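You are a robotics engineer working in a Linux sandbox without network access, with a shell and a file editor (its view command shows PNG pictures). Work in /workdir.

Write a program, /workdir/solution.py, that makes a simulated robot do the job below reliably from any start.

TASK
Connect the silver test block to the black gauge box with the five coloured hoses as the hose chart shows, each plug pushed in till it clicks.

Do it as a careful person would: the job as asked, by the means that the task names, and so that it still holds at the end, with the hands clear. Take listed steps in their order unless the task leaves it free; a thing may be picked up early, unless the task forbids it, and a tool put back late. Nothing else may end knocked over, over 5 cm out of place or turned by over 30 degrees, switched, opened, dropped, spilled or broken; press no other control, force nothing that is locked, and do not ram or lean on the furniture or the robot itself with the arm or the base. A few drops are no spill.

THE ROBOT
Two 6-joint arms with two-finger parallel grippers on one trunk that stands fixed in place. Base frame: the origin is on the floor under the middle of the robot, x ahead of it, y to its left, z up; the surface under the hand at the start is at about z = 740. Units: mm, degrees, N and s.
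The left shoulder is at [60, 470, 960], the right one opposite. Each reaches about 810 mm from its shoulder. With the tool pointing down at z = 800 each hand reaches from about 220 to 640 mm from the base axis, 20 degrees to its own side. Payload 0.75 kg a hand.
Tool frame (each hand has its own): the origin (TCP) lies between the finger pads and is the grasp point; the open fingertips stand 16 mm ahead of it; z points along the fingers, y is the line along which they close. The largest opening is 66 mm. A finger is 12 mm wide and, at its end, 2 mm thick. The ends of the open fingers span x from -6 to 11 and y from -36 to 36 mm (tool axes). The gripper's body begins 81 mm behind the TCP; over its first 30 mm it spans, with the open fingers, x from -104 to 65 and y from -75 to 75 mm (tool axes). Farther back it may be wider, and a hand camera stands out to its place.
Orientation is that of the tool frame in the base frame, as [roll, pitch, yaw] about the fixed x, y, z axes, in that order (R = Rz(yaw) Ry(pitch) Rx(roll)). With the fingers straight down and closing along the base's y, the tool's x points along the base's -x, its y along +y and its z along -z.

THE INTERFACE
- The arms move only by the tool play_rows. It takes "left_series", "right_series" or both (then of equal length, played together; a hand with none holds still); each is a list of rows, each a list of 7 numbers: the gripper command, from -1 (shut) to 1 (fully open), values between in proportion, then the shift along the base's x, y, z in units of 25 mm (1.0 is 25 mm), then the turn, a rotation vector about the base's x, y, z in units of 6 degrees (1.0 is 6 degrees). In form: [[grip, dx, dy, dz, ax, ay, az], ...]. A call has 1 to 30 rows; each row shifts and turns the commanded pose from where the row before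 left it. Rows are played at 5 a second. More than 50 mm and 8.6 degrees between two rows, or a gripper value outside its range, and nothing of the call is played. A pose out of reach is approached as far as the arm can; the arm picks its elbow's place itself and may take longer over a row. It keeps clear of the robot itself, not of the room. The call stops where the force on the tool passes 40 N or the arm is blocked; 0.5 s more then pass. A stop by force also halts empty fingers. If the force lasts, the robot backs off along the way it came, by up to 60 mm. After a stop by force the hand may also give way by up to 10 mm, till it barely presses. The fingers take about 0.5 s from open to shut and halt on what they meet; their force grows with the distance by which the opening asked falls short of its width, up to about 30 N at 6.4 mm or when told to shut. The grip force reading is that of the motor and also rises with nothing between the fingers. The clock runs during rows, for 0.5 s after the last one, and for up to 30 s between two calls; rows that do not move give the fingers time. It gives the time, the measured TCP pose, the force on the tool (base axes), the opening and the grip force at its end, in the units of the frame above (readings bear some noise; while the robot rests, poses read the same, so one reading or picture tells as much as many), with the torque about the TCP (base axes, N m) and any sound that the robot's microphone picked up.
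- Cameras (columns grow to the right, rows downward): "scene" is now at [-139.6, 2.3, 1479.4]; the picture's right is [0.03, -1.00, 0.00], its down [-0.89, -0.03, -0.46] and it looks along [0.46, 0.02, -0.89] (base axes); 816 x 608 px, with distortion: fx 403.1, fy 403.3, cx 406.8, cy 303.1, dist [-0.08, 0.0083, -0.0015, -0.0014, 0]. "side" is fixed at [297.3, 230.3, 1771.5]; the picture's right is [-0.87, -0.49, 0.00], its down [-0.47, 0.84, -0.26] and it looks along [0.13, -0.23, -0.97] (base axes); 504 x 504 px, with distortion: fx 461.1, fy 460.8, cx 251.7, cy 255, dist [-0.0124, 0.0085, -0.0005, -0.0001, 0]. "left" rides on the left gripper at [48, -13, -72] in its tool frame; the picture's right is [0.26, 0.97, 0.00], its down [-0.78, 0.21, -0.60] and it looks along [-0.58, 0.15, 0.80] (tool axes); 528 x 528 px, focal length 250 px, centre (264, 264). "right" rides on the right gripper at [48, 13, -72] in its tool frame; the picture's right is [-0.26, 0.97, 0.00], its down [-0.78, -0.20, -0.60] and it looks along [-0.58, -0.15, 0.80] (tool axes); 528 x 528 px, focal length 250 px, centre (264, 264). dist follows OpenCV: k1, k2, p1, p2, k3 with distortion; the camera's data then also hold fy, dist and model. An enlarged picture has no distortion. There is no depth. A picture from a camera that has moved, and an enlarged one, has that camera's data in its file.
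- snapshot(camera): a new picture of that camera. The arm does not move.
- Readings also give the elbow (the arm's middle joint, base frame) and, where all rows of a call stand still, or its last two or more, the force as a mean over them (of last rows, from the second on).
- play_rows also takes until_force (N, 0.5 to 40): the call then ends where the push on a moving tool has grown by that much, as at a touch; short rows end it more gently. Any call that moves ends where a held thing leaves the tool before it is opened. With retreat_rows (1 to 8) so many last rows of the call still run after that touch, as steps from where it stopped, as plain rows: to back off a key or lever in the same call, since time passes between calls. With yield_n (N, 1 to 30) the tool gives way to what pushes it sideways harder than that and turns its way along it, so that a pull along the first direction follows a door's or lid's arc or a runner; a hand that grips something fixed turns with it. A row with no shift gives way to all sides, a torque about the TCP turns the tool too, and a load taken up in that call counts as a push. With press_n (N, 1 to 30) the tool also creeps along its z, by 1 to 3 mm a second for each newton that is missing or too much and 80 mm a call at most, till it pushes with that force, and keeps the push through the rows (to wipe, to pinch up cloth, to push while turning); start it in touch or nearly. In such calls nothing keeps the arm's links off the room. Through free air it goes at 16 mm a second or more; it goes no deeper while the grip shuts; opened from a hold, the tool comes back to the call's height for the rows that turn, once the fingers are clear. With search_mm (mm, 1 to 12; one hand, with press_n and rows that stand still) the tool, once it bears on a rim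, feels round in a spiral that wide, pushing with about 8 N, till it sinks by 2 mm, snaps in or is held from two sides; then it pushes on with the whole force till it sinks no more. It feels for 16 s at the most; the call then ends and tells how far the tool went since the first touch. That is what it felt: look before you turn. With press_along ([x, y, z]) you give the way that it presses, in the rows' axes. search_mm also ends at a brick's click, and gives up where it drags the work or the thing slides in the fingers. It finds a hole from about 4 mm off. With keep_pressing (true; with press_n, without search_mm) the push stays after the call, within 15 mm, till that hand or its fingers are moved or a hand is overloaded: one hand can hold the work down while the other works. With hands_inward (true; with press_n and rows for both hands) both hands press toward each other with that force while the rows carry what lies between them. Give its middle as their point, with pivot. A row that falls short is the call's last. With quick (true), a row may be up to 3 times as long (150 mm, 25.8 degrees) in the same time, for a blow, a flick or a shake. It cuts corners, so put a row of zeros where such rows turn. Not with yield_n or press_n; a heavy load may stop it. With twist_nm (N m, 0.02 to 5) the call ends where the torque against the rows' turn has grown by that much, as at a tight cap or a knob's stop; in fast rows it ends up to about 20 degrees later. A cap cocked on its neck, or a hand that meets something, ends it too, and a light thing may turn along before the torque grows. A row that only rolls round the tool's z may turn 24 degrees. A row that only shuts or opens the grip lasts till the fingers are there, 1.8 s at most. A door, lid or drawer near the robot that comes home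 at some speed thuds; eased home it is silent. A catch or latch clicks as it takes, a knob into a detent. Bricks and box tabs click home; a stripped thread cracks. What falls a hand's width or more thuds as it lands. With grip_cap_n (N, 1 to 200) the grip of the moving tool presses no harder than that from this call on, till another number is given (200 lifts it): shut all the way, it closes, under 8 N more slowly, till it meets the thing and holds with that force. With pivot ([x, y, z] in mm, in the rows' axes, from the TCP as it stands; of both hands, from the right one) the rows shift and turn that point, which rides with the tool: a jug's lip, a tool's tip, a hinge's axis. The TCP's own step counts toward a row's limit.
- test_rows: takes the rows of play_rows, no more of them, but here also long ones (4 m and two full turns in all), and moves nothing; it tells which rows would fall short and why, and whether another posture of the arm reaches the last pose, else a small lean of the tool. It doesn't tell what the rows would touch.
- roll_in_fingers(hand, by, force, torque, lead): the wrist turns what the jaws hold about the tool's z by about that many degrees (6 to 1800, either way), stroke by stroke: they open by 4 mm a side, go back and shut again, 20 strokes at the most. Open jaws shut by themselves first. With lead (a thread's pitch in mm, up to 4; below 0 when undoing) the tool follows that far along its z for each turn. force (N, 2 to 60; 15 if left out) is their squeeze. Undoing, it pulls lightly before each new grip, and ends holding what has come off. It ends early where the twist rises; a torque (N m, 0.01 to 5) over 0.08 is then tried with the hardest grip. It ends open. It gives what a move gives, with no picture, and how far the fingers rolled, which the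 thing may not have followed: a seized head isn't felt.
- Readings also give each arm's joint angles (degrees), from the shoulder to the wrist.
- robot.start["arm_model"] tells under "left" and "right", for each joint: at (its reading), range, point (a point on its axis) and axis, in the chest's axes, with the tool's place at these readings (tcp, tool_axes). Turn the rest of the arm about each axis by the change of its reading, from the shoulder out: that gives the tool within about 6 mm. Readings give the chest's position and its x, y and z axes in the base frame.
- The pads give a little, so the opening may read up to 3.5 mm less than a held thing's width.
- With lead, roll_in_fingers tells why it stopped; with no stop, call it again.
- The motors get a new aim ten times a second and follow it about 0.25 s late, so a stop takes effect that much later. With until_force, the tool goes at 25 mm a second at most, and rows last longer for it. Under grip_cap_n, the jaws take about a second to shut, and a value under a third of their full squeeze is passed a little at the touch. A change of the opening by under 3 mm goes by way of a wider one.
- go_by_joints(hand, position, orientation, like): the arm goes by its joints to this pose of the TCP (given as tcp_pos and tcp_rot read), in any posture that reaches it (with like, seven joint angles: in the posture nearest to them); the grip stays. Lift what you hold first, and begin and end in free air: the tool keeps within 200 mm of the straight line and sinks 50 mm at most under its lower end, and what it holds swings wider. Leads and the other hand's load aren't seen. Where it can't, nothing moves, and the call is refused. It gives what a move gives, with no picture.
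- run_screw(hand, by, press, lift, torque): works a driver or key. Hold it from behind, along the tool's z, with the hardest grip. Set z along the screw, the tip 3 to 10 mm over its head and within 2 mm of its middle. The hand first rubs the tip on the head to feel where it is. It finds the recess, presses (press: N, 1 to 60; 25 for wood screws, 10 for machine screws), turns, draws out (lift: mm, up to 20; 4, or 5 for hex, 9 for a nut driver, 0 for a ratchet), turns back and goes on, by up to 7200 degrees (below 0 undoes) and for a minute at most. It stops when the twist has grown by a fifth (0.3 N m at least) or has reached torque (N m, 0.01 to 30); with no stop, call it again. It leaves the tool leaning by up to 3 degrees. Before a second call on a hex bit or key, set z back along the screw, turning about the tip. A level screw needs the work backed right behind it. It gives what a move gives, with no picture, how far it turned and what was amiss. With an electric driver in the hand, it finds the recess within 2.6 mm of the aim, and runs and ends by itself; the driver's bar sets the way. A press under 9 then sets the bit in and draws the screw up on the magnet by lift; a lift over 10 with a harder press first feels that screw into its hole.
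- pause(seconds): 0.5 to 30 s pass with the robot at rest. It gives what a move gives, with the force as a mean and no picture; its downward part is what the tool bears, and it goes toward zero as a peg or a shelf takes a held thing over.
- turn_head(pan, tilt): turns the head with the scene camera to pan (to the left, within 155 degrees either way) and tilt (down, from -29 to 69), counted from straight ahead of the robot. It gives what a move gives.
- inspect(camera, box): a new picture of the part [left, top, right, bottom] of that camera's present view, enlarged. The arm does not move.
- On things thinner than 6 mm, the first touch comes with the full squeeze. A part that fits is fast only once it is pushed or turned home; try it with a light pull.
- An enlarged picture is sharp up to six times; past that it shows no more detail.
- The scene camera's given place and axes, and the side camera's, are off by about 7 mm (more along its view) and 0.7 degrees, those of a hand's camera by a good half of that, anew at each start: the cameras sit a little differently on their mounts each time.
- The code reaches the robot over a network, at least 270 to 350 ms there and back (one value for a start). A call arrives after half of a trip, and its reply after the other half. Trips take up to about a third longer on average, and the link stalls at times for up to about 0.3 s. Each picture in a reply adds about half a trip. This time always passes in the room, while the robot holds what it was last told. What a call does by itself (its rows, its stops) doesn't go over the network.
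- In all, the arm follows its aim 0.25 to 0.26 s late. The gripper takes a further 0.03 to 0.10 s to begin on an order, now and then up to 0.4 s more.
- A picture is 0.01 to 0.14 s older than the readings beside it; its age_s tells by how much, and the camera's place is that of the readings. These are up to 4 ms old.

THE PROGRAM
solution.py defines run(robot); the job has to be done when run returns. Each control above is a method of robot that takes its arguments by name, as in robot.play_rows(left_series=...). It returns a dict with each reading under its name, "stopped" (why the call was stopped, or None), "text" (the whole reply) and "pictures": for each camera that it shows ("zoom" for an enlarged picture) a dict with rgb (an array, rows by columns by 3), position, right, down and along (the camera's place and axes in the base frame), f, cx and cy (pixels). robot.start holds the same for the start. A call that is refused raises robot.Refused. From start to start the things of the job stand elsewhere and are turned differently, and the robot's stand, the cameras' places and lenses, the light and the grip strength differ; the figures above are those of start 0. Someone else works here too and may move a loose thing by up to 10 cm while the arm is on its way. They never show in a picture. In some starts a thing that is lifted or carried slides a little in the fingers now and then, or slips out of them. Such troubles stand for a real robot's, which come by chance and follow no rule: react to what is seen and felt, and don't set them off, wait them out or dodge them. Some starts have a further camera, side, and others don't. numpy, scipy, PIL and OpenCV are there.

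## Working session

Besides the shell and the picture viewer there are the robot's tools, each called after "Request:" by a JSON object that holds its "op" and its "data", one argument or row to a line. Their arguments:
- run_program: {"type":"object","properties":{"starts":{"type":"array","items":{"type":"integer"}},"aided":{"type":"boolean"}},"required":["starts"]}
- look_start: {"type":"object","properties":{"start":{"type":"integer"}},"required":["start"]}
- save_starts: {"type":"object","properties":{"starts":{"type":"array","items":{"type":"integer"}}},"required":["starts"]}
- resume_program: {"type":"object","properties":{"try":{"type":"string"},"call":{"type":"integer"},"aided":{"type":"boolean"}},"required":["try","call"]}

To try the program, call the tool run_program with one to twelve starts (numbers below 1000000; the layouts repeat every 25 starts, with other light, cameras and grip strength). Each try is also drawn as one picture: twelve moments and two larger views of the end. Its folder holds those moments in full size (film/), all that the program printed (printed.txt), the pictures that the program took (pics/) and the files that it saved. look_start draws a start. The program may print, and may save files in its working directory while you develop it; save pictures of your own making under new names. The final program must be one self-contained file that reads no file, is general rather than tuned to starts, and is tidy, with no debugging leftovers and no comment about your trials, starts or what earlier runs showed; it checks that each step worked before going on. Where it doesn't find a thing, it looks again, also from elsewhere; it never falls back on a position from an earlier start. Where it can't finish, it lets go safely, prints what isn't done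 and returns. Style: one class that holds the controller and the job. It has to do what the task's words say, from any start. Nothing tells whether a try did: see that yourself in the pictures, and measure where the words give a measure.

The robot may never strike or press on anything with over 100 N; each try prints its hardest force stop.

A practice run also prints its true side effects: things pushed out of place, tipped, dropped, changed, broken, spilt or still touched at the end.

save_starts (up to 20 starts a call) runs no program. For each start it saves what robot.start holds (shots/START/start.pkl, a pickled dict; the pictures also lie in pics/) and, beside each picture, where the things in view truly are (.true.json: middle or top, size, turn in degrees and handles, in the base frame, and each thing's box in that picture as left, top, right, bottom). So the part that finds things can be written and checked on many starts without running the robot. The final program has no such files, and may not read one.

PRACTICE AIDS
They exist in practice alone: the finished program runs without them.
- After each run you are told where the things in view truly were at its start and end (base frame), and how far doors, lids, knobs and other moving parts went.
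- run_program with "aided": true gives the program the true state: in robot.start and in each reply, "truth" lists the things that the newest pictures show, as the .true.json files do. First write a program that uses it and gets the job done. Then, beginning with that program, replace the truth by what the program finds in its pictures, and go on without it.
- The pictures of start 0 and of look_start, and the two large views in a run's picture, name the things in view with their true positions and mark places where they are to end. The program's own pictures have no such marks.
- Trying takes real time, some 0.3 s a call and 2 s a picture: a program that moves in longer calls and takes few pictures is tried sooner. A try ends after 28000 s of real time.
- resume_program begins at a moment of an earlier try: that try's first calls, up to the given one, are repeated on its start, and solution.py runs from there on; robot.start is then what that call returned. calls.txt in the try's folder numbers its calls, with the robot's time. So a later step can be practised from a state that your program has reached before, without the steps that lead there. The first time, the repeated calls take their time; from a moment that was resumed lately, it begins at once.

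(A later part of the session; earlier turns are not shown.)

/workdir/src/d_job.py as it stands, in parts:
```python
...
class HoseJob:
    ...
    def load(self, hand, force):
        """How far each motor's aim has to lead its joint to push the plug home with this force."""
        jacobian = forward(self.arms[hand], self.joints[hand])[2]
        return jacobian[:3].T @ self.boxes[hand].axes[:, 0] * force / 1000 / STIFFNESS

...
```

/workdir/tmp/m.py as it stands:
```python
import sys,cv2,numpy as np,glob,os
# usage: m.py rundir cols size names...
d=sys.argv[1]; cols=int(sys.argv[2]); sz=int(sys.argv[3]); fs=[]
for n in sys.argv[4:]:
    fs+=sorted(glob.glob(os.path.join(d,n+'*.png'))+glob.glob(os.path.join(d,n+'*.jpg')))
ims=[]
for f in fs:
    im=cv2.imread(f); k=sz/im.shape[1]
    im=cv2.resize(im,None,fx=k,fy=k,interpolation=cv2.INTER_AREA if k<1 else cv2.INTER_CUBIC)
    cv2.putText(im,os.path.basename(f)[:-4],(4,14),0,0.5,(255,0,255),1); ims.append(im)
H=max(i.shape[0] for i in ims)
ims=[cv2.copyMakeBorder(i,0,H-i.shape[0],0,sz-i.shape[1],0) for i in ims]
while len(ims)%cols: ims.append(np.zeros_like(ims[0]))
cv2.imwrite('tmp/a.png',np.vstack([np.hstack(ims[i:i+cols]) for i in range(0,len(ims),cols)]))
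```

```bash
cd /workdir; cat runs/019_start0/dbg.txt | grep -v '^      ->' | cut -c1-230 | head -120
```

```text
  3.2   move left [350 250 900] err [-2.6  2.6 -0.2] [-0.34  1.46 -0.28]
  3.2   move right [ 350 -250  900] err [-2.4 -3.6 -1.8] [0.28 1.27 0.3 ]
  3.2 mount left [ 1.07 -1.83  5.85] 0.76 [-0.03 -0.33  4.63]
  3.2 mount right [ 3.11 -2.42 -3.59] 0.63 [-0.19 -0.19  4.71]
  9.2   move left [300 470 980] err [ 0.9 -1.   1.9] [ 1.42  0.7  -0.49]
  9.2   move right [ 300 -470  980] err [0.2 2.7 4.2] [-1.56  0.84  0.49]
 10.8 box left [540.75 173.5 ] 7.05 1.24 1.83
 10.8 box right [ 519.5  -143.75] 8.85 1.15 1.31
 10.8 hose blue 18 [('left', array([422., 314.]), 90.0, np.float32(1.4)), ('right', array([ 426., -238.]), -90.0, np.float32(1.39))]
 10.8 hose green 0 [('left', array([283., 234.]), 90.0, np.float32(1.4)), ('right', array([ 280., -318.]), -90.0, np.float32(1.39))]
 10.8 hose red 0 [('left', array([412., 230.]), 90.0, np.float32(1.4)), ('right', array([ 410., -325.]), -90.0, np.float32(1.4))]
 10.8 hose yellow 0 [('left', array([468., 233.]), 85.0, np.float32(1.35)), ('right', array([ 453., -321.]), -90.0, np.float32(1.25))]
 10.8 hose white 0 [('left', array([336., 299.]), 90.0, np.float32(1.32)), ('right', array([ 342., -252.]), -90.0, np.float32(1.26))]
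 10.8 ==== connect yellow
 20.1   move left [468.  233.  813.5] err [ -3.2   0.1 -10.1] [1.53 0.27 0.31]
 20.1   move right [ 453.  -321.   813.5] err [-4.2 -1.1 -3. ] [-1.2  0.  -0.1]
 20.1 spot left [(array([-9.,  5.]), 80.0, np.float32(1.4), np.float32(1.0))]
 20.1 lying left [459.35 236.47 747.22] [ 0.35 -1.53 -1.28] yaw 81.83 q 0.73
 20.1 spot right [(array([-15.,   6.]), -90.0, np.float32(1.4), np.float32(1.0))]
 20.1 lying right [ 439.26 -309.72  750.16] [1.26 5.28 1.66] yaw -95.54 q 0.71
 24.0   move left [459.7  238.95 778.22] err [-1.6   3.35  3.18] [-0.   -0.   -0.23]
 24.0   move right [ 439.01 -312.21  781.16] err [-0.21 -2.59 -2.16] [-0.5   0.05 -0.16]
 24.0 lying left [456.07 234.01 745.4 ] [-3.27 -2.46 -1.82] yaw 81.28 q 0.60
 24.0 lying right [ 439.19 -312.27  749.49] [-0.07 -2.55 -0.67] yaw -95.46 q 0.73
 28.3   move left [456.45 236.48 756.4 ] err [-0.35 -1.68 -0.  ] [0.11 0.08 0.42]
 28.3   move right [ 438.95 -314.75  760.49] err [-0.65  2.05 -0.29] [-0.19  0.12  0.16]
 28.3 down [('left', [-7.2, 4.0, 3.6]), ('right', [-2.4, -1.2, 3.3])]
 31.6   move left [453.27 214.93 811.  ] err [ 1.53 -1.83 -0.9 ] [ 0.08 -0.11 -0.1 ]
 31.6   move right [ 439.8  -292.29  815.1 ] err [3.6  2.39 2.5 ] [ 0.25 -0.53 -0.1 ]
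 31.6 held left [ 1.99  0.98 11.93] pitch 2.86 yaw 0.37 q 0.64 gap 13.90
 31.6 held right [-0.25 -0.84 10.72] pitch -3.18 yaw -1.16 q 0.71 gap 13.90
 38.2   move left [458.09 108.08 825.  ] err [ 0.41  3.32 -1.9 ] [-0.47  1.96 -0.09]
 38.2   move right [ 435.07 -235.12  825.  ] err [ 1.53  1.82 -3.5 ] [0.24 2.26 0.21]
 40.6   move left [485.87 111.58 790.2 ] err [-0.67 -1.18 -1.  ] [ 0.05  0.   -0.4 ]
 40.6 held left [ 2.07  0.97 11.82] pitch 2.75 yaw 0.64 q 0.66 gap 13.90
 40.6 socket left q 0.69 shown 0.60 sd [1.8  0.18 1.94] [1.01 1.15 0.83] rel [50.62  8.45 -5.19]
 40.6    at [530.41 124.68 767.87] [-7.82 -2.67 -6.85] skew [ 3.39  0.16 -7.48]
 43.1   move left [490.53 114.12 782.59] err [ 0.47  0.88 -0.49] [-0.05  0.22  0.13]
 43.1 held left [ 1.93  0.97 12.01] pitch 3.16 yaw 0.53 q 0.72 gap 13.90
 43.1 socket left q 0.69 shown 0.55 sd [1.71 0.25 1.92] [0.87 1.19 0.72] rel [40.8   7.88  1.32]
 43.1    at [528.36 124.89 768.96] [-2.06  0.21  1.09] skew [ 3.81  0.23 -8.62]
 45.7   move left [494.37 124.16 780.38] err [-0.87 -1.66 -0.78] [-0.19  0.09  0.24]
 47.9   glide left [6.84 2.34 0.81] err [-1.04  2.16  3.29]
 50.3   glide left [ 4.99 -1.69 -3.33] err [ 2.31 -1.81 11.83]
 50.3 lined [57.29  0.34  0.85] q [32.37 47.22 70.33 19.51 53.27 19.3 ]
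 51.6   slide F 0.0 [ 1.14 -0.73  2.81] lead [-0.27  1.23 -0.25  0.17 -0.33 -0.12] [-11.7, 6.6, 3.6] 
 52.8   slide F 0.7 [ 1.39 -1.16  2.51] lead [-0.55  1.43 -0.28  0.05 -0.65 -0.4 ] [-17.6, 8.2, 8.6] 
 54.2   slide F 1.7 [ 1.45 -1.47  2.41] lead [-0.92  1.52 -0.22 -0.08 -1.03 -0.83] [-18.2, 7.6, 10.5] 
 55.6   slide F 2.9 [ 1.52 -1.68  2.41] lead [-1.27  1.6  -0.21 -0.49 -1.33 -1.03] [-13.9, 2.3, 12.9] 
 56.9   slide F 4.0 [ 1.61 -1.79  2.31] lead [-1.71  1.69 -0.19 -0.59 -1.56 -1.26] [-12.2, -1.1, 17.2] 
 58.2   slide F 5.2 [ 1.61 -1.79  2.31] lead [-2.14  1.74 -0.09 -0.71 -1.92 -1.51] [-18.4, 0.0, 18.4] 
 59.5   slide F 6.4 [ 1.5  -1.88  2.21] lead [-2.6   1.91 -0.3  -0.93 -1.87 -1.38] [-16.3, -4.8, 19.5] 
 59.5 RESULT yellow left lean [  0. -16.] seated False click False
 61.7   move left [481.27 122.62 779.99] err [ 1.03 -0.82  1.41] [-0.22 -0.39 -0.21]
 64.0   move left [477.83 110.43 784.21] err [-1.23 -0.33  1.39] [ 0.07 -0.26 -0.18]
 64.0 held left [ 1.82  0.99 12.24] pitch 3.38 yaw 0.21 q 0.66 gap 13.90
 64.0 socket left q 0.63 shown 0.70 sd [1.89 0.39 1.81] [1.14 1.11 1.16] rel [55.97 13.88 -2.37]
 64.0    at [529.22 125.08 768.18] [-1.19  0.4   0.32] skew [ 3.25 -0.99 -8.75]
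 66.7   move left [489.24 115.17 783.46] err [ 0.66 -0.07 -0.46] [-0.2   0.1  -0.02]
 66.7 held left [ 1.87  0.96 12.13] pitch 3.36 yaw 0.24 q 0.67 gap 13.90
 66.7 socket left q 0.66 shown 0.57 sd [1.15 0.26 1.3 ] [1.07 0.8  0.78] rel [39.36  9.17  2.96]
 66.7    at [525.12 125.29 769.84] [-4.1   0.21  1.66] skew [ 3.19  1.18 -9.15]
 69.4   move left [491.08 124.9  781.27] err [ 0.82  1.1  -1.37] [0.05 0.05 0.27]
 71.5   glide left [ 5.14 -0.47  1.39] err [-0.14 -0.13  4.31]
 73.8   glide left [ 4.03  0.7  -4.47] err [ 0.57 -0.6   7.87]
 73.8 lined [57.29  0.35  0.76] q [32.15 45.77 74.34 21.87 49.61 16.71]
 75.1   slide F 0.0 [ 0.76 -0.23  7.36] lead [-0.18  1.49 -0.67  0.07 -0.03 -0.2 ] [-8.6, 4.2, 3.6] 
 76.3   slide F 0.0 [ 2.81  1.73 -0.04] lead [ 0.    1.68 -1.1  -0.17  0.15  0.2 ] [-8.6, 4.4, 4.2] 
 77.6   slide F 0.0 [ 3.45 -1.27  0.36] lead [-0.13  1.66 -0.99 -0.3  -0.09 -0.37] [-18.7, 10.0, 5.1] 
 78.8   slide F 0.8 [ 3.5  -1.68  0.46] lead [-0.54  1.52 -0.78 -0.18 -0.41 -0.81] [-14.0, 6.3, 6.9] 
 80.2   slide F 2.0 [ 3.6  -1.69  0.46] lead [-0.99  1.36 -0.64 -0.2  -0.65 -1.08] [-20.5, 7.5, 5.1] 
 81.4   slide F 3.1 [ 3.9  -1.73  0.56] lead [-1.39  1.18 -0.46 -0.35 -0.9  -1.46] [-18.3, 4.6, 8.8] 
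 82.7   slide F 4.1 [ 3.91 -1.63  0.56] lead [-1.8   1.03 -0.29 -0.39 -1.22 -1.76] [-18.5, 2.4, 7.6] 
 84.0   slide F 5.3 [ 3.79 -1.82  0.56] lead [-2.13  1.   -0.53 -1.14 -1.07 -1.25] [-11.5, -6.4, 13.6] 
 85.2   slide F 6.5 [ 3.69 -1.8   0.66] lead [-2.59  0.81 -0.31 -1.17 -1.45 -1.58] [-17.0, -4.3, 9.7] 
 85.2 RESULT yellow left lean [  0. -14.] seated False click False
 87.5   move left [478.01 123.27 780.94] err [-0.91  0.53  1.16] [ 0.1 -0.1  0.1]
 89.8   move left [476.66 111.07 784.7 ] err [1.24 1.43 0.9 ] [-0.04 -0.24  0.03]
 89.8 held left [ 1.72  0.96 12.49] pitch 6.63 yaw -0.01 q 0.66 gap 13.90
 89.8 socket left q 0.71 shown 0.65 sd [1.22 0.25 1.26] [1.   0.93 0.82] rel [50.31 11.17 -3.88]
 89.8    at [525.13 124.13 769.22] [-4.09 -0.95  1.03] skew [ 3.42  0.8  -9.25]
 92.3   move left [485.74 114.76 784.68] err [-0.24 -1.66  0.72] [-0.24  0.19  0.01]
 92.3 held left [ 1.87  1.01 12.28] pitch 6.38 yaw -0.01 q 0.68 gap 13.90
 92.3 socket left q 0.67 shown 0.59 sd [1.77 0.5  2.12] [1.09 0.98 0.97] rel [46.92 13.67 -3.54]
 92.3    at [529.22 125.25 765.88] [ 4.09  1.12 -3.33] skew [ 3.45 -1.48 -8.83]
 95.3   move left [495.79 125.32 777.18] err [-0.19 -0.32 -1.68] [ 0.04 -0.26  0.15]
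 97.6   glide left [6.09 0.99 1.58] err [-3.79 -2.09  0.02]
100.1   glide left [8.01 2.45 0.47] err [-7.71 -2.45 -0.27]
100.1 lined [57.24  0.93 -2.4 ] q [30.5  51.28 66.47 25.97 59.86 15.5 ]
101.4   slide F 0.0 [-10.21  -1.18  -0.73] lead [-0.32  1.06 -0.43 -0.31  0.13 -0.56] [-35.1, 14.9, 9.8] 
102.6   slide F 1.2 [-10.2   -1.08  -0.73] lead [-0.71  0.77 -0.33 -0.45 -0.07 -0.7 ] [-30.0, 8.5, 9.0] 
103.9   slide F 2.4 [-10.12  -1.19  -0.73] lead [-1.12  0.53 -0.29 -0.57 -0.14 -0.81] [-33.4, 10.4, 8.9] 
105.3 STOPPED stopped in row 2 (left hand): the force on the tool passed its limit at 40 N (the readings are from after the stop); the commanded pose is now the measured one
105.3 RESULT yellow left lean [  0. -14.] seated False click False
107.2   move left [483.38 123.26 778.13] err [-1.18  2.34 -4.73] [ 0.3   0.08 -0.44]
109.7   move left [473.3  110.05 785.69] err [ 1.6  -0.75  3.61] [-0.02 -0.31  0.17]
109.7 held left [ 1.91  1.03 12.27] pitch 6.19 yaw 0.01 q 0.67 gap 13.90
109.7 socket left q 0.78 shown 0.57 sd [1.73 0.34 1.8 ] [0.98 0.88 1.1 ] rel [60.3  17.66 -5.52]
109.7    at [529.89 127.17 765.44] [ 4.76  3.04 -3.77] skew [ 4.   -1.35 -9.32]
112.6   move left [490.59 117.57 780.72] err [-0.89 -0.17 -3.02] [0.02 0.33 0.35]
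112.6 held left [ 1.79  0.98 12.39] pitch 6.67 yaw -0.04 q 0.68 gap 13.90
112.6 socket left q 0.67 shown 0.55 sd [1.93 0.4  2.29] [0.98 1.2  0.88] rel [42.2   6.67  3.92]
112.6    at [528.11 125.41 767.19] [-1.78 -1.76  1.75] skew [ 5.23 -0.67 -8.21]
115.1   move left [494.65 125.62 778.54] err [-0.35  1.08 -2.14] [ 0.11  0.28 -0.59]
117.4   glide left [ 6.38 -0.15  2.25] err [-1.38  0.45  5.55]
119.6   glide left [ 5.34  0.17 -5.59] err [ 3.06 -3.67 13.99]
119.6 lined [57.29 -0.83  0.82] q [30.58 49.45 66.64 24.43 58.46 14.57]
120.9   slide F 0.0 [ 0.64 -4.61 10.35] lead [-0.58  2.03 -0.05 -0.16 -0.68 -0.67] [-3.2, -0.6, 13.4] 
122.2   slide F 1.2 [ 0.67 -5.12  9.95] lead [-1.26  2.83  0.05 -0.39 -1.06 -1.27] [-8.2, -1.2, 22.8] 
123.5   slide F 2.4 [ 0.41 -5.59  9.95] lead [-1.91  3.72 -0.08 -0.99 -1.17 -1.23] [-11.6, -1.7, 28.0] 
124.7   slide F 3.6 [ 0.27 -5.97  9.85] lead [-2.6   4.55 -0.13 -1.58 -1.27 -1.31] [-16.1, -2.7, 35.3] 
125.9 STOPPED stopped in row 2 (left hand): the force on the tool passed its limit at 51 N (the readings are from after the stop); the commanded pose is now the measured one
125.9 RESULT yellow left lean [  0. -14.] seated False click False
128.1   move left [481.59 124.53 778.15] err [-2.29  0.67 -4.15] [ 0.52  0.26 -0.01]
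132.3   move left [410.75 150.   760.5 ] err [2.35 1.7  4.8 ] [ 1.52 -0.6  -1.  ]
137.5   move left [400.   145.93 815.08] err [ 1.9  -2.13 -1.58] [0.01 0.14 0.31]
140.1   move right [ 462.75 -230.92  788.53] err [-0.95 -3.28  0.17] [-0.23  0.46 -0.29]
140.1 held right [-0.14 -0.78 10.61] pitch -1.76 yaw -0.25 q 0.79 gap 13.90
140.1 socket right q 0.16 shown 0.10 sd [6.3  1.46 4.77] [3.34 3.94 3.86] rel [ 54.76 -25.91  -2.99]
142.9   move right [ 465.02 -240.72  788.33] err [-0.72  1.22 -1.23] [ 0.15 -0.12  0.22]
```

```bash
cd /workdir; cat runs/019_start0/dbg.txt | grep -B1 '^      ->' | grep -v '^--' | paste - - | awk '{print $2,$3,$NF}' | tr '\n' ';'; python3 tmp/m.py runs/019_start0 3 528 o003 o005 o007 o010 o012 o016 o026 o028 o030
```

```text
mount left o001;mount right o002;lying left o003;lying right o004;lying left o005;lying right o006;held left o007;held right o008;held left o009;socket left o010;held left o011;socket left o012;held left o013;socket left o014;held left o015;socket left o016;held left o017;socket left o018;held left o019;socket left o020;held left o021;socket left o022;held left o023;socket left o024;held right o025;socket right o026;held right o027;socket right o028;held right o029;socket right o030;
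```

View /workdir/tmp/a.png

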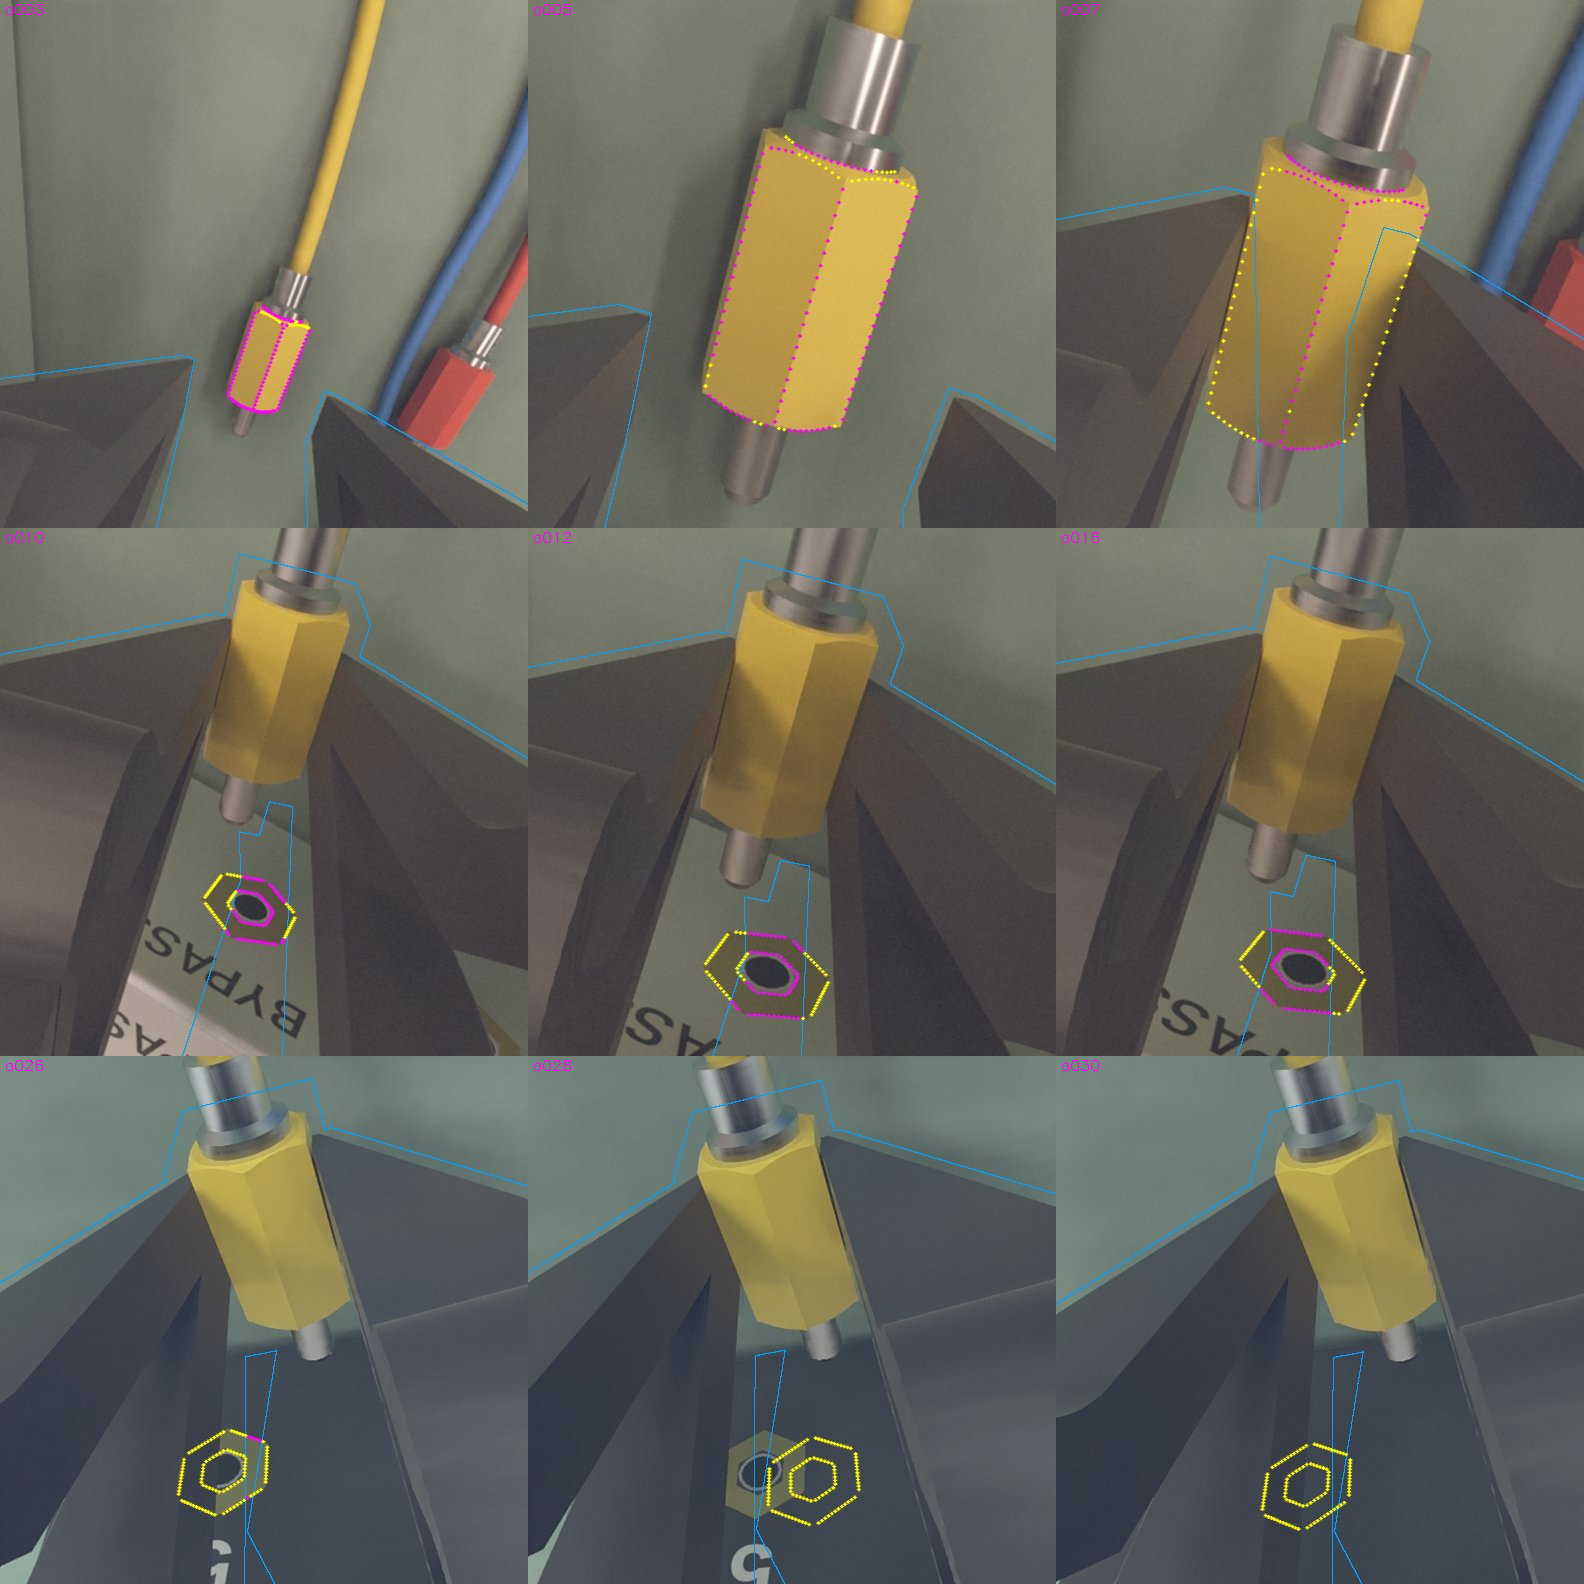

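```bash
cd /workdir; cat > tmp/lg.py <<'E'
import sys,pickle,numpy as np
np.set_printoptions(precision=2,suppress=True,linewidth=220)
# lg.py rundir hand t0 t1 [colour]
m,L=pickle.load(open(sys.argv[1]+'/log.pkl','rb')); h=sys.argv[2]; t0,t1=map(float,sys.argv[3:5]); col=sys.argv[5] if len(sys.argv)>5 else None
for i,(name,kw,r) in enumerate(L):
    if name=='play_rows' and t0<=r['t']<=t1 and h+'_series' in kw:
        R=np.array(kw[h+'_series'])
        tr=[(t['centre'],t['tilt']) for t in r.get('truth') or [] if col and t['name']==col+' test plug' and (t['centre'][1]>0)==(h=='left')]
        print(i+1,r['t'],len(R),R[:,1:4].sum(0)*25,R[:,4:].sum(0)*6,r[h+'_tcp_pos'],r[h+'_tcp_rot'],r[h+'_ft_force'],np.array(r[h+'_joint angles'])[[0,1,3,4,5,6]],*tr)
E
python3 tmp/lg.py runs/019_start0 left 66 126 yellow; ls runs/019_start0/film
```

```text
42 66.7 6 [12.18  4.32 -1.94] [-0.48  1.9   0.01] [489.9, 115.1, 783.0] [-159.6, -0.8, 177.0] [-11.5, 7.2, 1.2] [33.2 47.4 72.4 22.8 52.6 17.6] ([494.0, 115.0, 782.0], 90)
44 69.4 5 [ 4.87  8.94 15.91] [-0.37 -4.09  0.45] [491.9, 126.0, 779.9] [-160.1, 1.4, 177.7] [8.1, -6.5, -6.1] [32.7 45.8 76.1 22.1 48.8 16.7] ([497.0, 126.0, 779.0], 92)
45 71.5 6 [ 5.14 -0.47  1.39] [0. 0. 0.] [496.9, 125.4, 785.6] [-159.9, 1.8, 177.6] [-4.5, 2.6, -2.3] [32.4 45.8 75.  21.8 49.5 16.8] ([502.0, 126.0, 784.0], 93)
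46 73.8 7 [ 4.03  0.7  -4.47] [0. 0. 0.] [501.5, 125.5, 789.0] [-159.6, 2.3, 177.8] [-7.1, 4.8, 0.1] [32.2 45.7 74.4 21.8 49.6 16.8] ([506.0, 126.0, 788.0], 93)
47 75.1 2 [ 1.85  0.94 -8.08] [-0.  0. -0.] [503.6, 126.2, 788.3] [-159.5, 2.7, 177.6] [-8.6, 4.2, 3.6] [32.  45.9 74.3 22.  49.2 16.1] ([509.0, 127.0, 787.0], 94)
48 76.3 2 [ 1.82  0.57 -7.41] [-0.  0.  0.] [505.4, 128.4, 780.9] [-159.4, 2.7, 177.6] [-8.6, 4.4, 4.2] [31.6 46.8 74.2 22.4 48.6 15.4] ([511.0, 129.0, 780.0], 94)
49 77.6 2 [ 2.17 -1.45 -0.01] [ 0. -0.  0.] [506.4, 125.5, 781.3] [-159.3, 2.3, 178.0] [-18.7, 10.0, 5.1] [31.8 47.2 73.2 22.4 49.3 16.1] ([511.0, 126.0, 780.0], 93)
50 78.8 2 [2.88 2.62 0.63] [-0.04 -0.23  0.18] [506.5, 125.1, 781.4] [-159.4, 2.2, 178.0] [-14.0, 6.3, 6.9] [31.8 47.3 72.9 22.2 49.5 16.4] ([511.0, 126.0, 780.0], 93)
51 80.2 2 [3.26 3.53 0.96] [-0.06 -0.33  0.25] [506.6, 125.1, 781.4] [-159.4, 2.2, 178.0] [-20.5, 7.5, 5.1] [31.9 47.4 72.9 22.2 49.6 16.5] ([511.0, 126.0, 780.0], 93)
52 81.4 2 [3.19 3.54 0.93] [-0.05 -0.32  0.25] [506.9, 125.1, 781.5] [-159.3, 2.1, 178.2] [-18.3, 4.6, 8.8] [31.8 47.4 72.9 22.4 49.6 16.4] ([511.0, 126.0, 781.0], 93)
53 82.7 2 [3.   3.44 0.68] [-0.04 -0.29  0.22] [506.9, 125.2, 781.5] [-159.3, 2.0, 178.2] [-18.5, 2.4, 7.6] [31.8 47.4 72.9 22.4 49.6 16.4] ([511.0, 126.0, 781.0], 93)
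54 84.0 2 [3.21 3.61 0.9 ] [-0.05 -0.34  0.26] [506.8, 125.0, 781.5] [-158.8, 2.1, 178.1] [-11.5, -6.4, 13.6] [31.7 47.3 73.1 23.  49.4 15.8] ([511.0, 125.0, 781.0], 93)
55 85.2 2 [3.16 3.83 0.91] [-0.05 -0.34  0.26] [506.7, 125.0, 781.6] [-158.8, 2.0, 178.1] [-17.0, -4.3, 9.7] [31.7 47.3 73.1 23.1 49.4 15.7] ([511.0, 125.0, 781.0], 93)
56 87.5 7 [-48.35 -26.34  14.89] [-1.33  1.12 -1.14] [477.1, 123.8, 782.1] [-158.9, 2.1, 178.2] [10.7, -6.8, -5.5] [33.6 43.1 81.5 24.2 44.9 15.6] ([483.0, 124.0, 780.0], 96)
57 89.8 7 [ -1.51  -8.24 -15.33] [ 1.16  1.93 -0.8 ] [477.9, 112.5, 785.6] [-158.8, 1.9, 177.5] [-10.4, 6.2, 1.6] [34.5 44.  78.8 23.6 46.5 16.8] ([484.0, 113.0, 784.0], 96)
59 92.3 5 [ 7.43  1.51 -0.65] [-0.74  3.74 -1.2 ] [485.5, 113.1, 785.4] [-157.9, -1.8, 176.1] [-10.5, 7.9, 0.8] [32.9 47.1 73.  25.4 53.2 15. ] ([491.0, 112.0, 785.0], 93)
61 95.3 7 [10.08 12.27 -8.21] [-0.27  1.79 -0.42] [495.6, 125.0, 775.5] [-157.6, -3.3, 175.8] [-11.8, 5.9, 1.7] [30.9 49.4 70.6 26.3 55.4 13. ] ([500.0, 124.0, 776.0], 91)
62 97.6 7 [6.09 0.99 1.58] [0. 0. 0.] [497.9, 123.9, 777.1] [-157.6, -4.6, 176.1] [-19.5, 9.3, 4.1] [30.6 50.4 68.3 26.3 57.7 14. ] ([502.0, 123.0, 778.0], 90)
63 100.1 8 [8.01 2.45 0.47] [0. 0. 0.] [498.2, 123.9, 777.3] [-158.0, -6.1, 176.6] [-32.3, 14.2, 10.4] [30.5 51.3 66.5 26.  59.8 15.5] ([502.0, 122.0, 778.0], 88)
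64 101.4 2 [1.84 1.42 0.82] [-0.  0.  0.] [498.2, 123.9, 777.4] [-158.0, -6.5, 176.8] [-35.1, 14.9, 9.8] [30.5 51.5 66.1 26.  60.3 15.8] ([502.0, 122.0, 778.0], 88)
65 102.6 2 [3.38 3.07 2.05] [-0.05 -0.34  0.27] [498.2, 124.0, 777.4] [-158.0, -6.6, 176.8] [-30.0, 8.5, 9.0] [30.5 51.5 66.  26.  60.5 15.9] ([502.0, 122.0, 778.0], 88)
66 103.9 2 [3.36 3.   2.05] [-0.05 -0.34  0.27] [498.3, 123.9, 777.4] [-158.0, -6.6, 176.8] [-33.4, 10.4, 8.9] [30.4 51.6 66.  26.  60.5 15.9] ([502.0, 122.0, 778.0], 88)
67 105.3 2 [3.26 3.08 2.  ] [-0.04 -0.33  0.26] [498.9, 123.3, 778.8] [-157.9, -6.8, 177.0] [5.8, -3.5, 1.9] [30.4 51.6 65.6 26.2 60.8 16.1] ([503.0, 121.0, 780.0], 88)
68 107.2 5 [-14.79  -2.42   8.32] [-0.59 -0.83 -0.12] [482.2, 125.6, 773.4] [-158.2, -6.9, 176.6] [13.6, -7.8, -4.6] [31.2 49.4 71.2 26.8 57.8 14.9] ([486.0, 124.0, 774.0], 88)
69 109.7 8 [-10.33 -10.75  -5.66] [ 1.61 -1.49 -0.65] [474.9, 109.3, 789.3] [-158.8, -3.5, 175.9] [-11.4, 6.8, 2.5] [33.8 46.5 73.1 24.7 55.1 17. ] ([479.0, 108.0, 789.0], 91)
71 112.6 7 [15.48  8.38 -8.71] [ 0.03 -0.33 -0.88] [489.7, 117.4, 777.7] [-158.9, -3.6, 175.7] [-13.1, 7.2, 2.2] [32.2 49.4 69.9 24.5 56.2 15.5] ([494.0, 116.0, 777.0], 91)
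73 115.1 5 [ 6.76  6.65 18.8 ] [-0.78 -1.35  0.75] [494.3, 126.7, 776.4] [-159.1, -3.7, 175.8] [9.6, -6.2, -5.1] [31.2 49.3 70.2 24.5 56.5 14.6] ([498.0, 125.0, 776.0], 91)
74 117.4 7 [ 6.38 -0.15  2.25] [0. 0. 0.] [499.3, 127.0, 784.2] [-158.8, -3.6, 175.6] [-6.1, 1.8, -3.8] [30.8 49.3 68.7 24.4 57.9 14.6] ([503.0, 126.0, 784.0], 91)
75 119.6 7 [ 5.34  0.17 -5.59] [0. 0. 0.] [507.7, 123.5, 792.6] [-158.1, -2.4, 175.5] [-14.1, 6.8, 2.1] [30.6 49.4 66.6 24.4 58.5 14.6] ([512.0, 122.0, 793.0], 92)
76 120.9 2 [  1.23   4.52 -14.44] [-0.01  0.01 -0.  ] [507.6, 123.1, 788.5] [-157.8, -2.4, 175.4] [-3.2, -0.6, 13.4] [30.5 49.9 66.7 24.9 58.  14. ] ([512.0, 122.0, 789.0], 92)
77 122.2 2 [ 2.57  6.72 -8.97] [-0.04 -0.33  0.26] [507.7, 122.6, 788.1] [-157.3, -1.9, 175.5] [-8.2, -1.2, 22.8] [30.5 49.6 67.5 25.5 57.  13.4] ([512.0, 122.0, 789.0], 93)
78 123.5 2 [ 2.26  7.25 -8.53] [-0.04 -0.32  0.25] [507.5, 122.1, 788.1] [-156.5, -1.2, 175.3] [-11.6, -1.7, 28.0] [30.4 49.1 68.8 26.5 55.6 12. ] ([512.0, 121.0, 789.0], 93)
79 124.7 2 [ 1.96  7.78 -8.44] [-0.05 -0.32  0.24] [507.4, 121.7, 788.0] [-155.7, -0.5, 175.2] [-16.1, -2.7, 35.3] [30.3 48.7 69.9 27.6 54.2 10.7] ([512.0, 121.0, 789.0], 94)
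80 125.9 2 [ 1.64  8.17 -8.25] [-0.06 -0.3   0.23] [506.5, 121.2, 788.4] [-155.4, -0.5, 175.2] [-0.4, 0.5, 3.4] [30.3 48.5 70.2 28.  54.  10.3] ([512.0, 121.0, 789.0], 94)
00_0s.png
01_11s.png
02_32s.png
03_44s.png
04_56s.png
05_74s.png
06_84s.png
07_101s.png
08_113s.png
09_128s.png
10_150s.png
11_159s.png
```

```bash
cd /workdir; python3 tmp/m.py runs/019_start0/film 2 800 03 06 07 09
```

```text
(no output)
```

View /workdir/tmp/a.png

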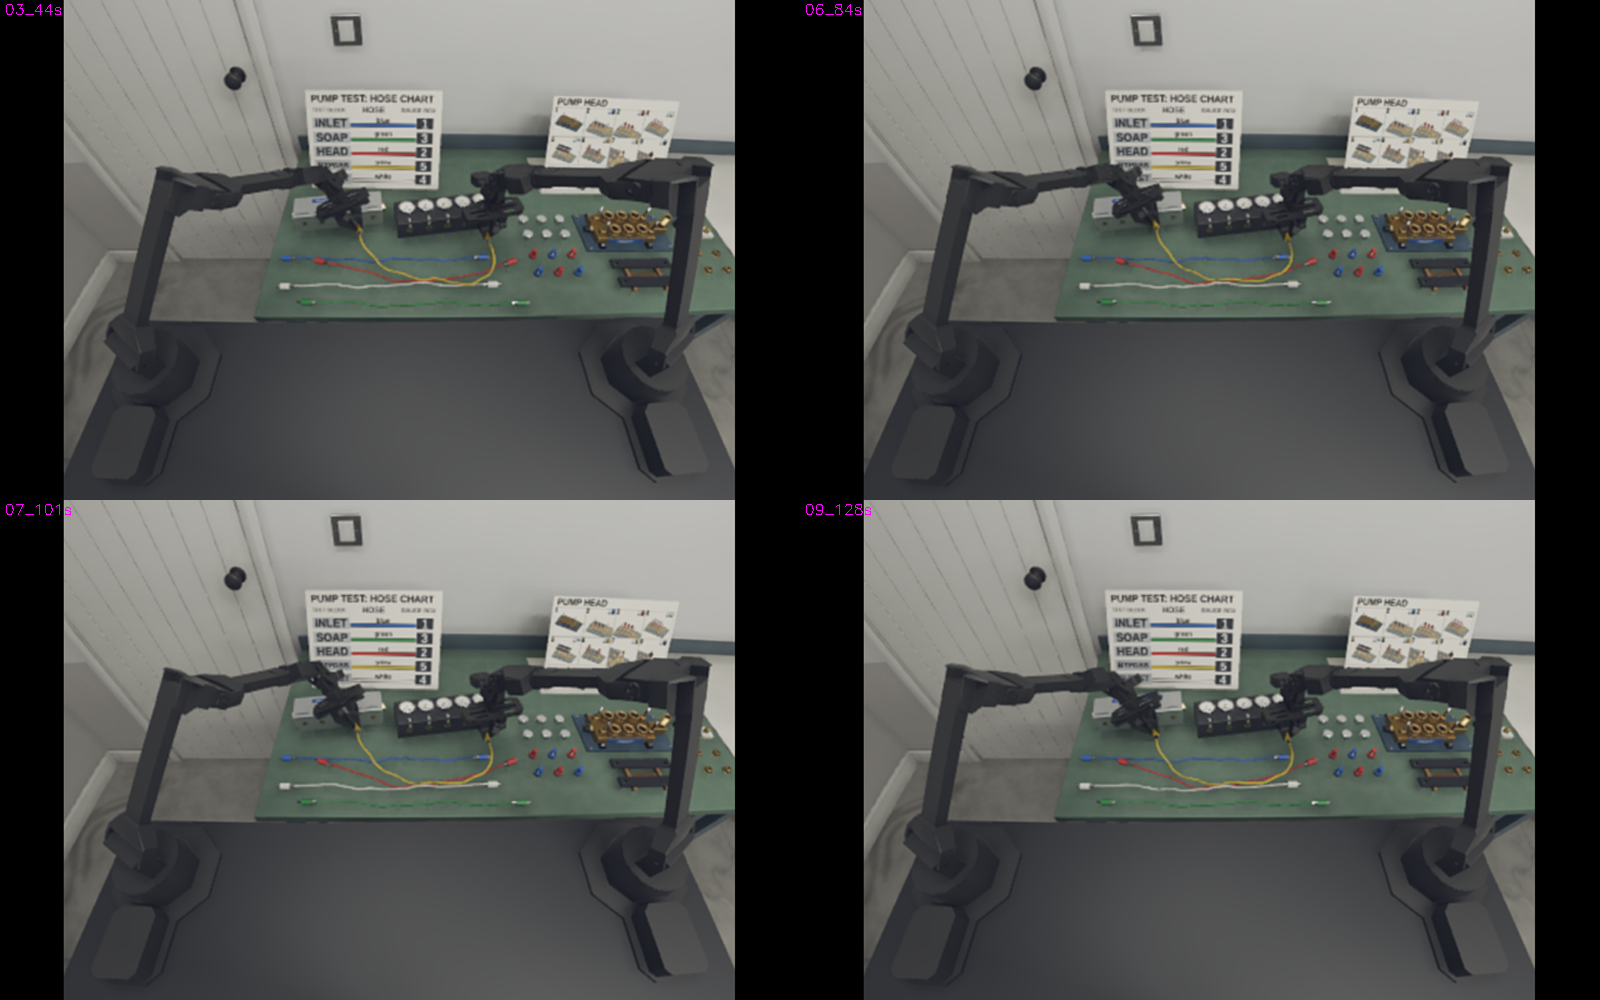

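```bash
cd /workdir; cat > solution.py <<'E'
import numpy as np
def run(robot):
    p=robot.snapshot(camera='side')['pictures']['side']
    def box(p,P,r):
        v=(np.array(P,float)-p['position'])@np.array([p['right'],p['down'],p['along']]).T
        u=v[:2]/v[2]*p['f']+[p['cx'],p['cy']]
        return [int(x) for x in (*(u-r),*(u+r))]
    robot.inspect(camera='side',box=box(p,[520,125,790],45))
    p=robot.snapshot(camera='scene')['pictures']['scene']
    robot.inspect(camera='scene',box=box(p,[520,125,800],55))
    robot.inspect(camera='left',box=[180,200,340,360])
    robot.snapshot(camera='left')
E
```

```text
(no output)
```

Request:
{"op": "resume_program", "data": {
  "try": "019_start0",
  "call": 63
}}

```text
start 0: the program ran to its end; ended at 104 s after 6 calls; force stops 0; side effects: th yellow hose a is still touched; th yellow hose b is still touched; th block is still touched; picture: runs/020_start0/film.png
truly, at the start (base frame, mm): blue test hose middle [419.0, 43.0, 743.0]; blue test plug middle [413.0, 317.0, 749.0], turned 9.0 degrees; blue test plug middle [413.0, -231.0, 749.0], turned 169.0 degrees; green test hose middle [271.0, -36.0, 743.0]; green test plug middle [274.0, 238.0, 749.0], turned 170.0 degrees; green test plug middle [268.0, -310.0, 749.0], turned 0.0 degrees; red test hose middle [396.0, -43.0, 743.0]; red test plug middle [402.0, 232.0, 749.0], turned 162.0 degrees; red test plug middle [397.0, -317.0, 749.0], turned 173.0 degrees; yellow test hose middle [449.0, -39.0, 743.0]; yellow test plug middle [458.0, 235.0, 749.0], turned -1.0 degrees; yellow test plug middle [441.0, -313.0, 749.0], turned 1.0 degrees; white test hose middle [328.0, 29.0, 743.0]; white test plug middle [327.0, 304.0,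 749.0], turned 171.0 degrees; white test plug middle [329.0, -244.0, 749.0], turned 1.0 degrees; black gauge box middle [551.0, -132.0, 776.0], turned -82.0 degrees
truly, at the end (base frame, mm): blue test hose middle [411.0, 43.0, 743.0]; blue test plug middle [413.0, 317.0, 749.0], turned 179.0 degrees; blue test plug middle [413.0, -232.0, 749.0], turned 180.0 degrees; green test hose middle [271.0, -36.0, 743.0]; green test plug middle [274.0, 238.0, 749.0], turned 170.0 degrees; green test plug middle [268.0, -310.0, 749.0], turned 0.0 degrees; red test hose middle [351.0, -48.0, 743.0]; red test plug middle [401.0, 214.0, 749.0], turned -18.0 degrees; red test plug middle [397.0, -311.0, 749.0], turned -163.0 degrees; yellow test hose middle [366.0, -64.0, 765.0]; yellow test plug middle [502.0, 122.0, 778.0], turned -87.0 degrees; yellow test plug middle [438.0, -232.0, 808.0], turned 124.0 degrees; white test hose middle [321.0, 29.0, 745.0]; white test plug middle [322.0, 304.0, 747.0], turned 1.0 degrees; white test plug middle [325.0, -245.0, 748.0], turned -180.0 degrees; silver test block middle [569.0, 181.0, 773.0], turned -83.0 degrees
```

```bash
cd /workdir; ls runs/020_start0/pics | tail -14; python3 tmp/m.py runs/020_start0/pics 2 700 "06?_zoom" "06[5-9]_left" "07?_zoom" "07?_left"
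```

```text
080_side.json
080_side.png
082_zoom.json
082_zoom.png
083_scene.json
083_scene.png
084_zoom.json
084_zoom.png
085_zoom.json
085_zoom.png
086_left.json
086_left.png
Traceback (most recent call last):
  File "/workdir/tmp/m.py", line 11, in <module>
    H=max(i.shape[0] for i in ims)
ValueError: max() iterable argument is empty
```

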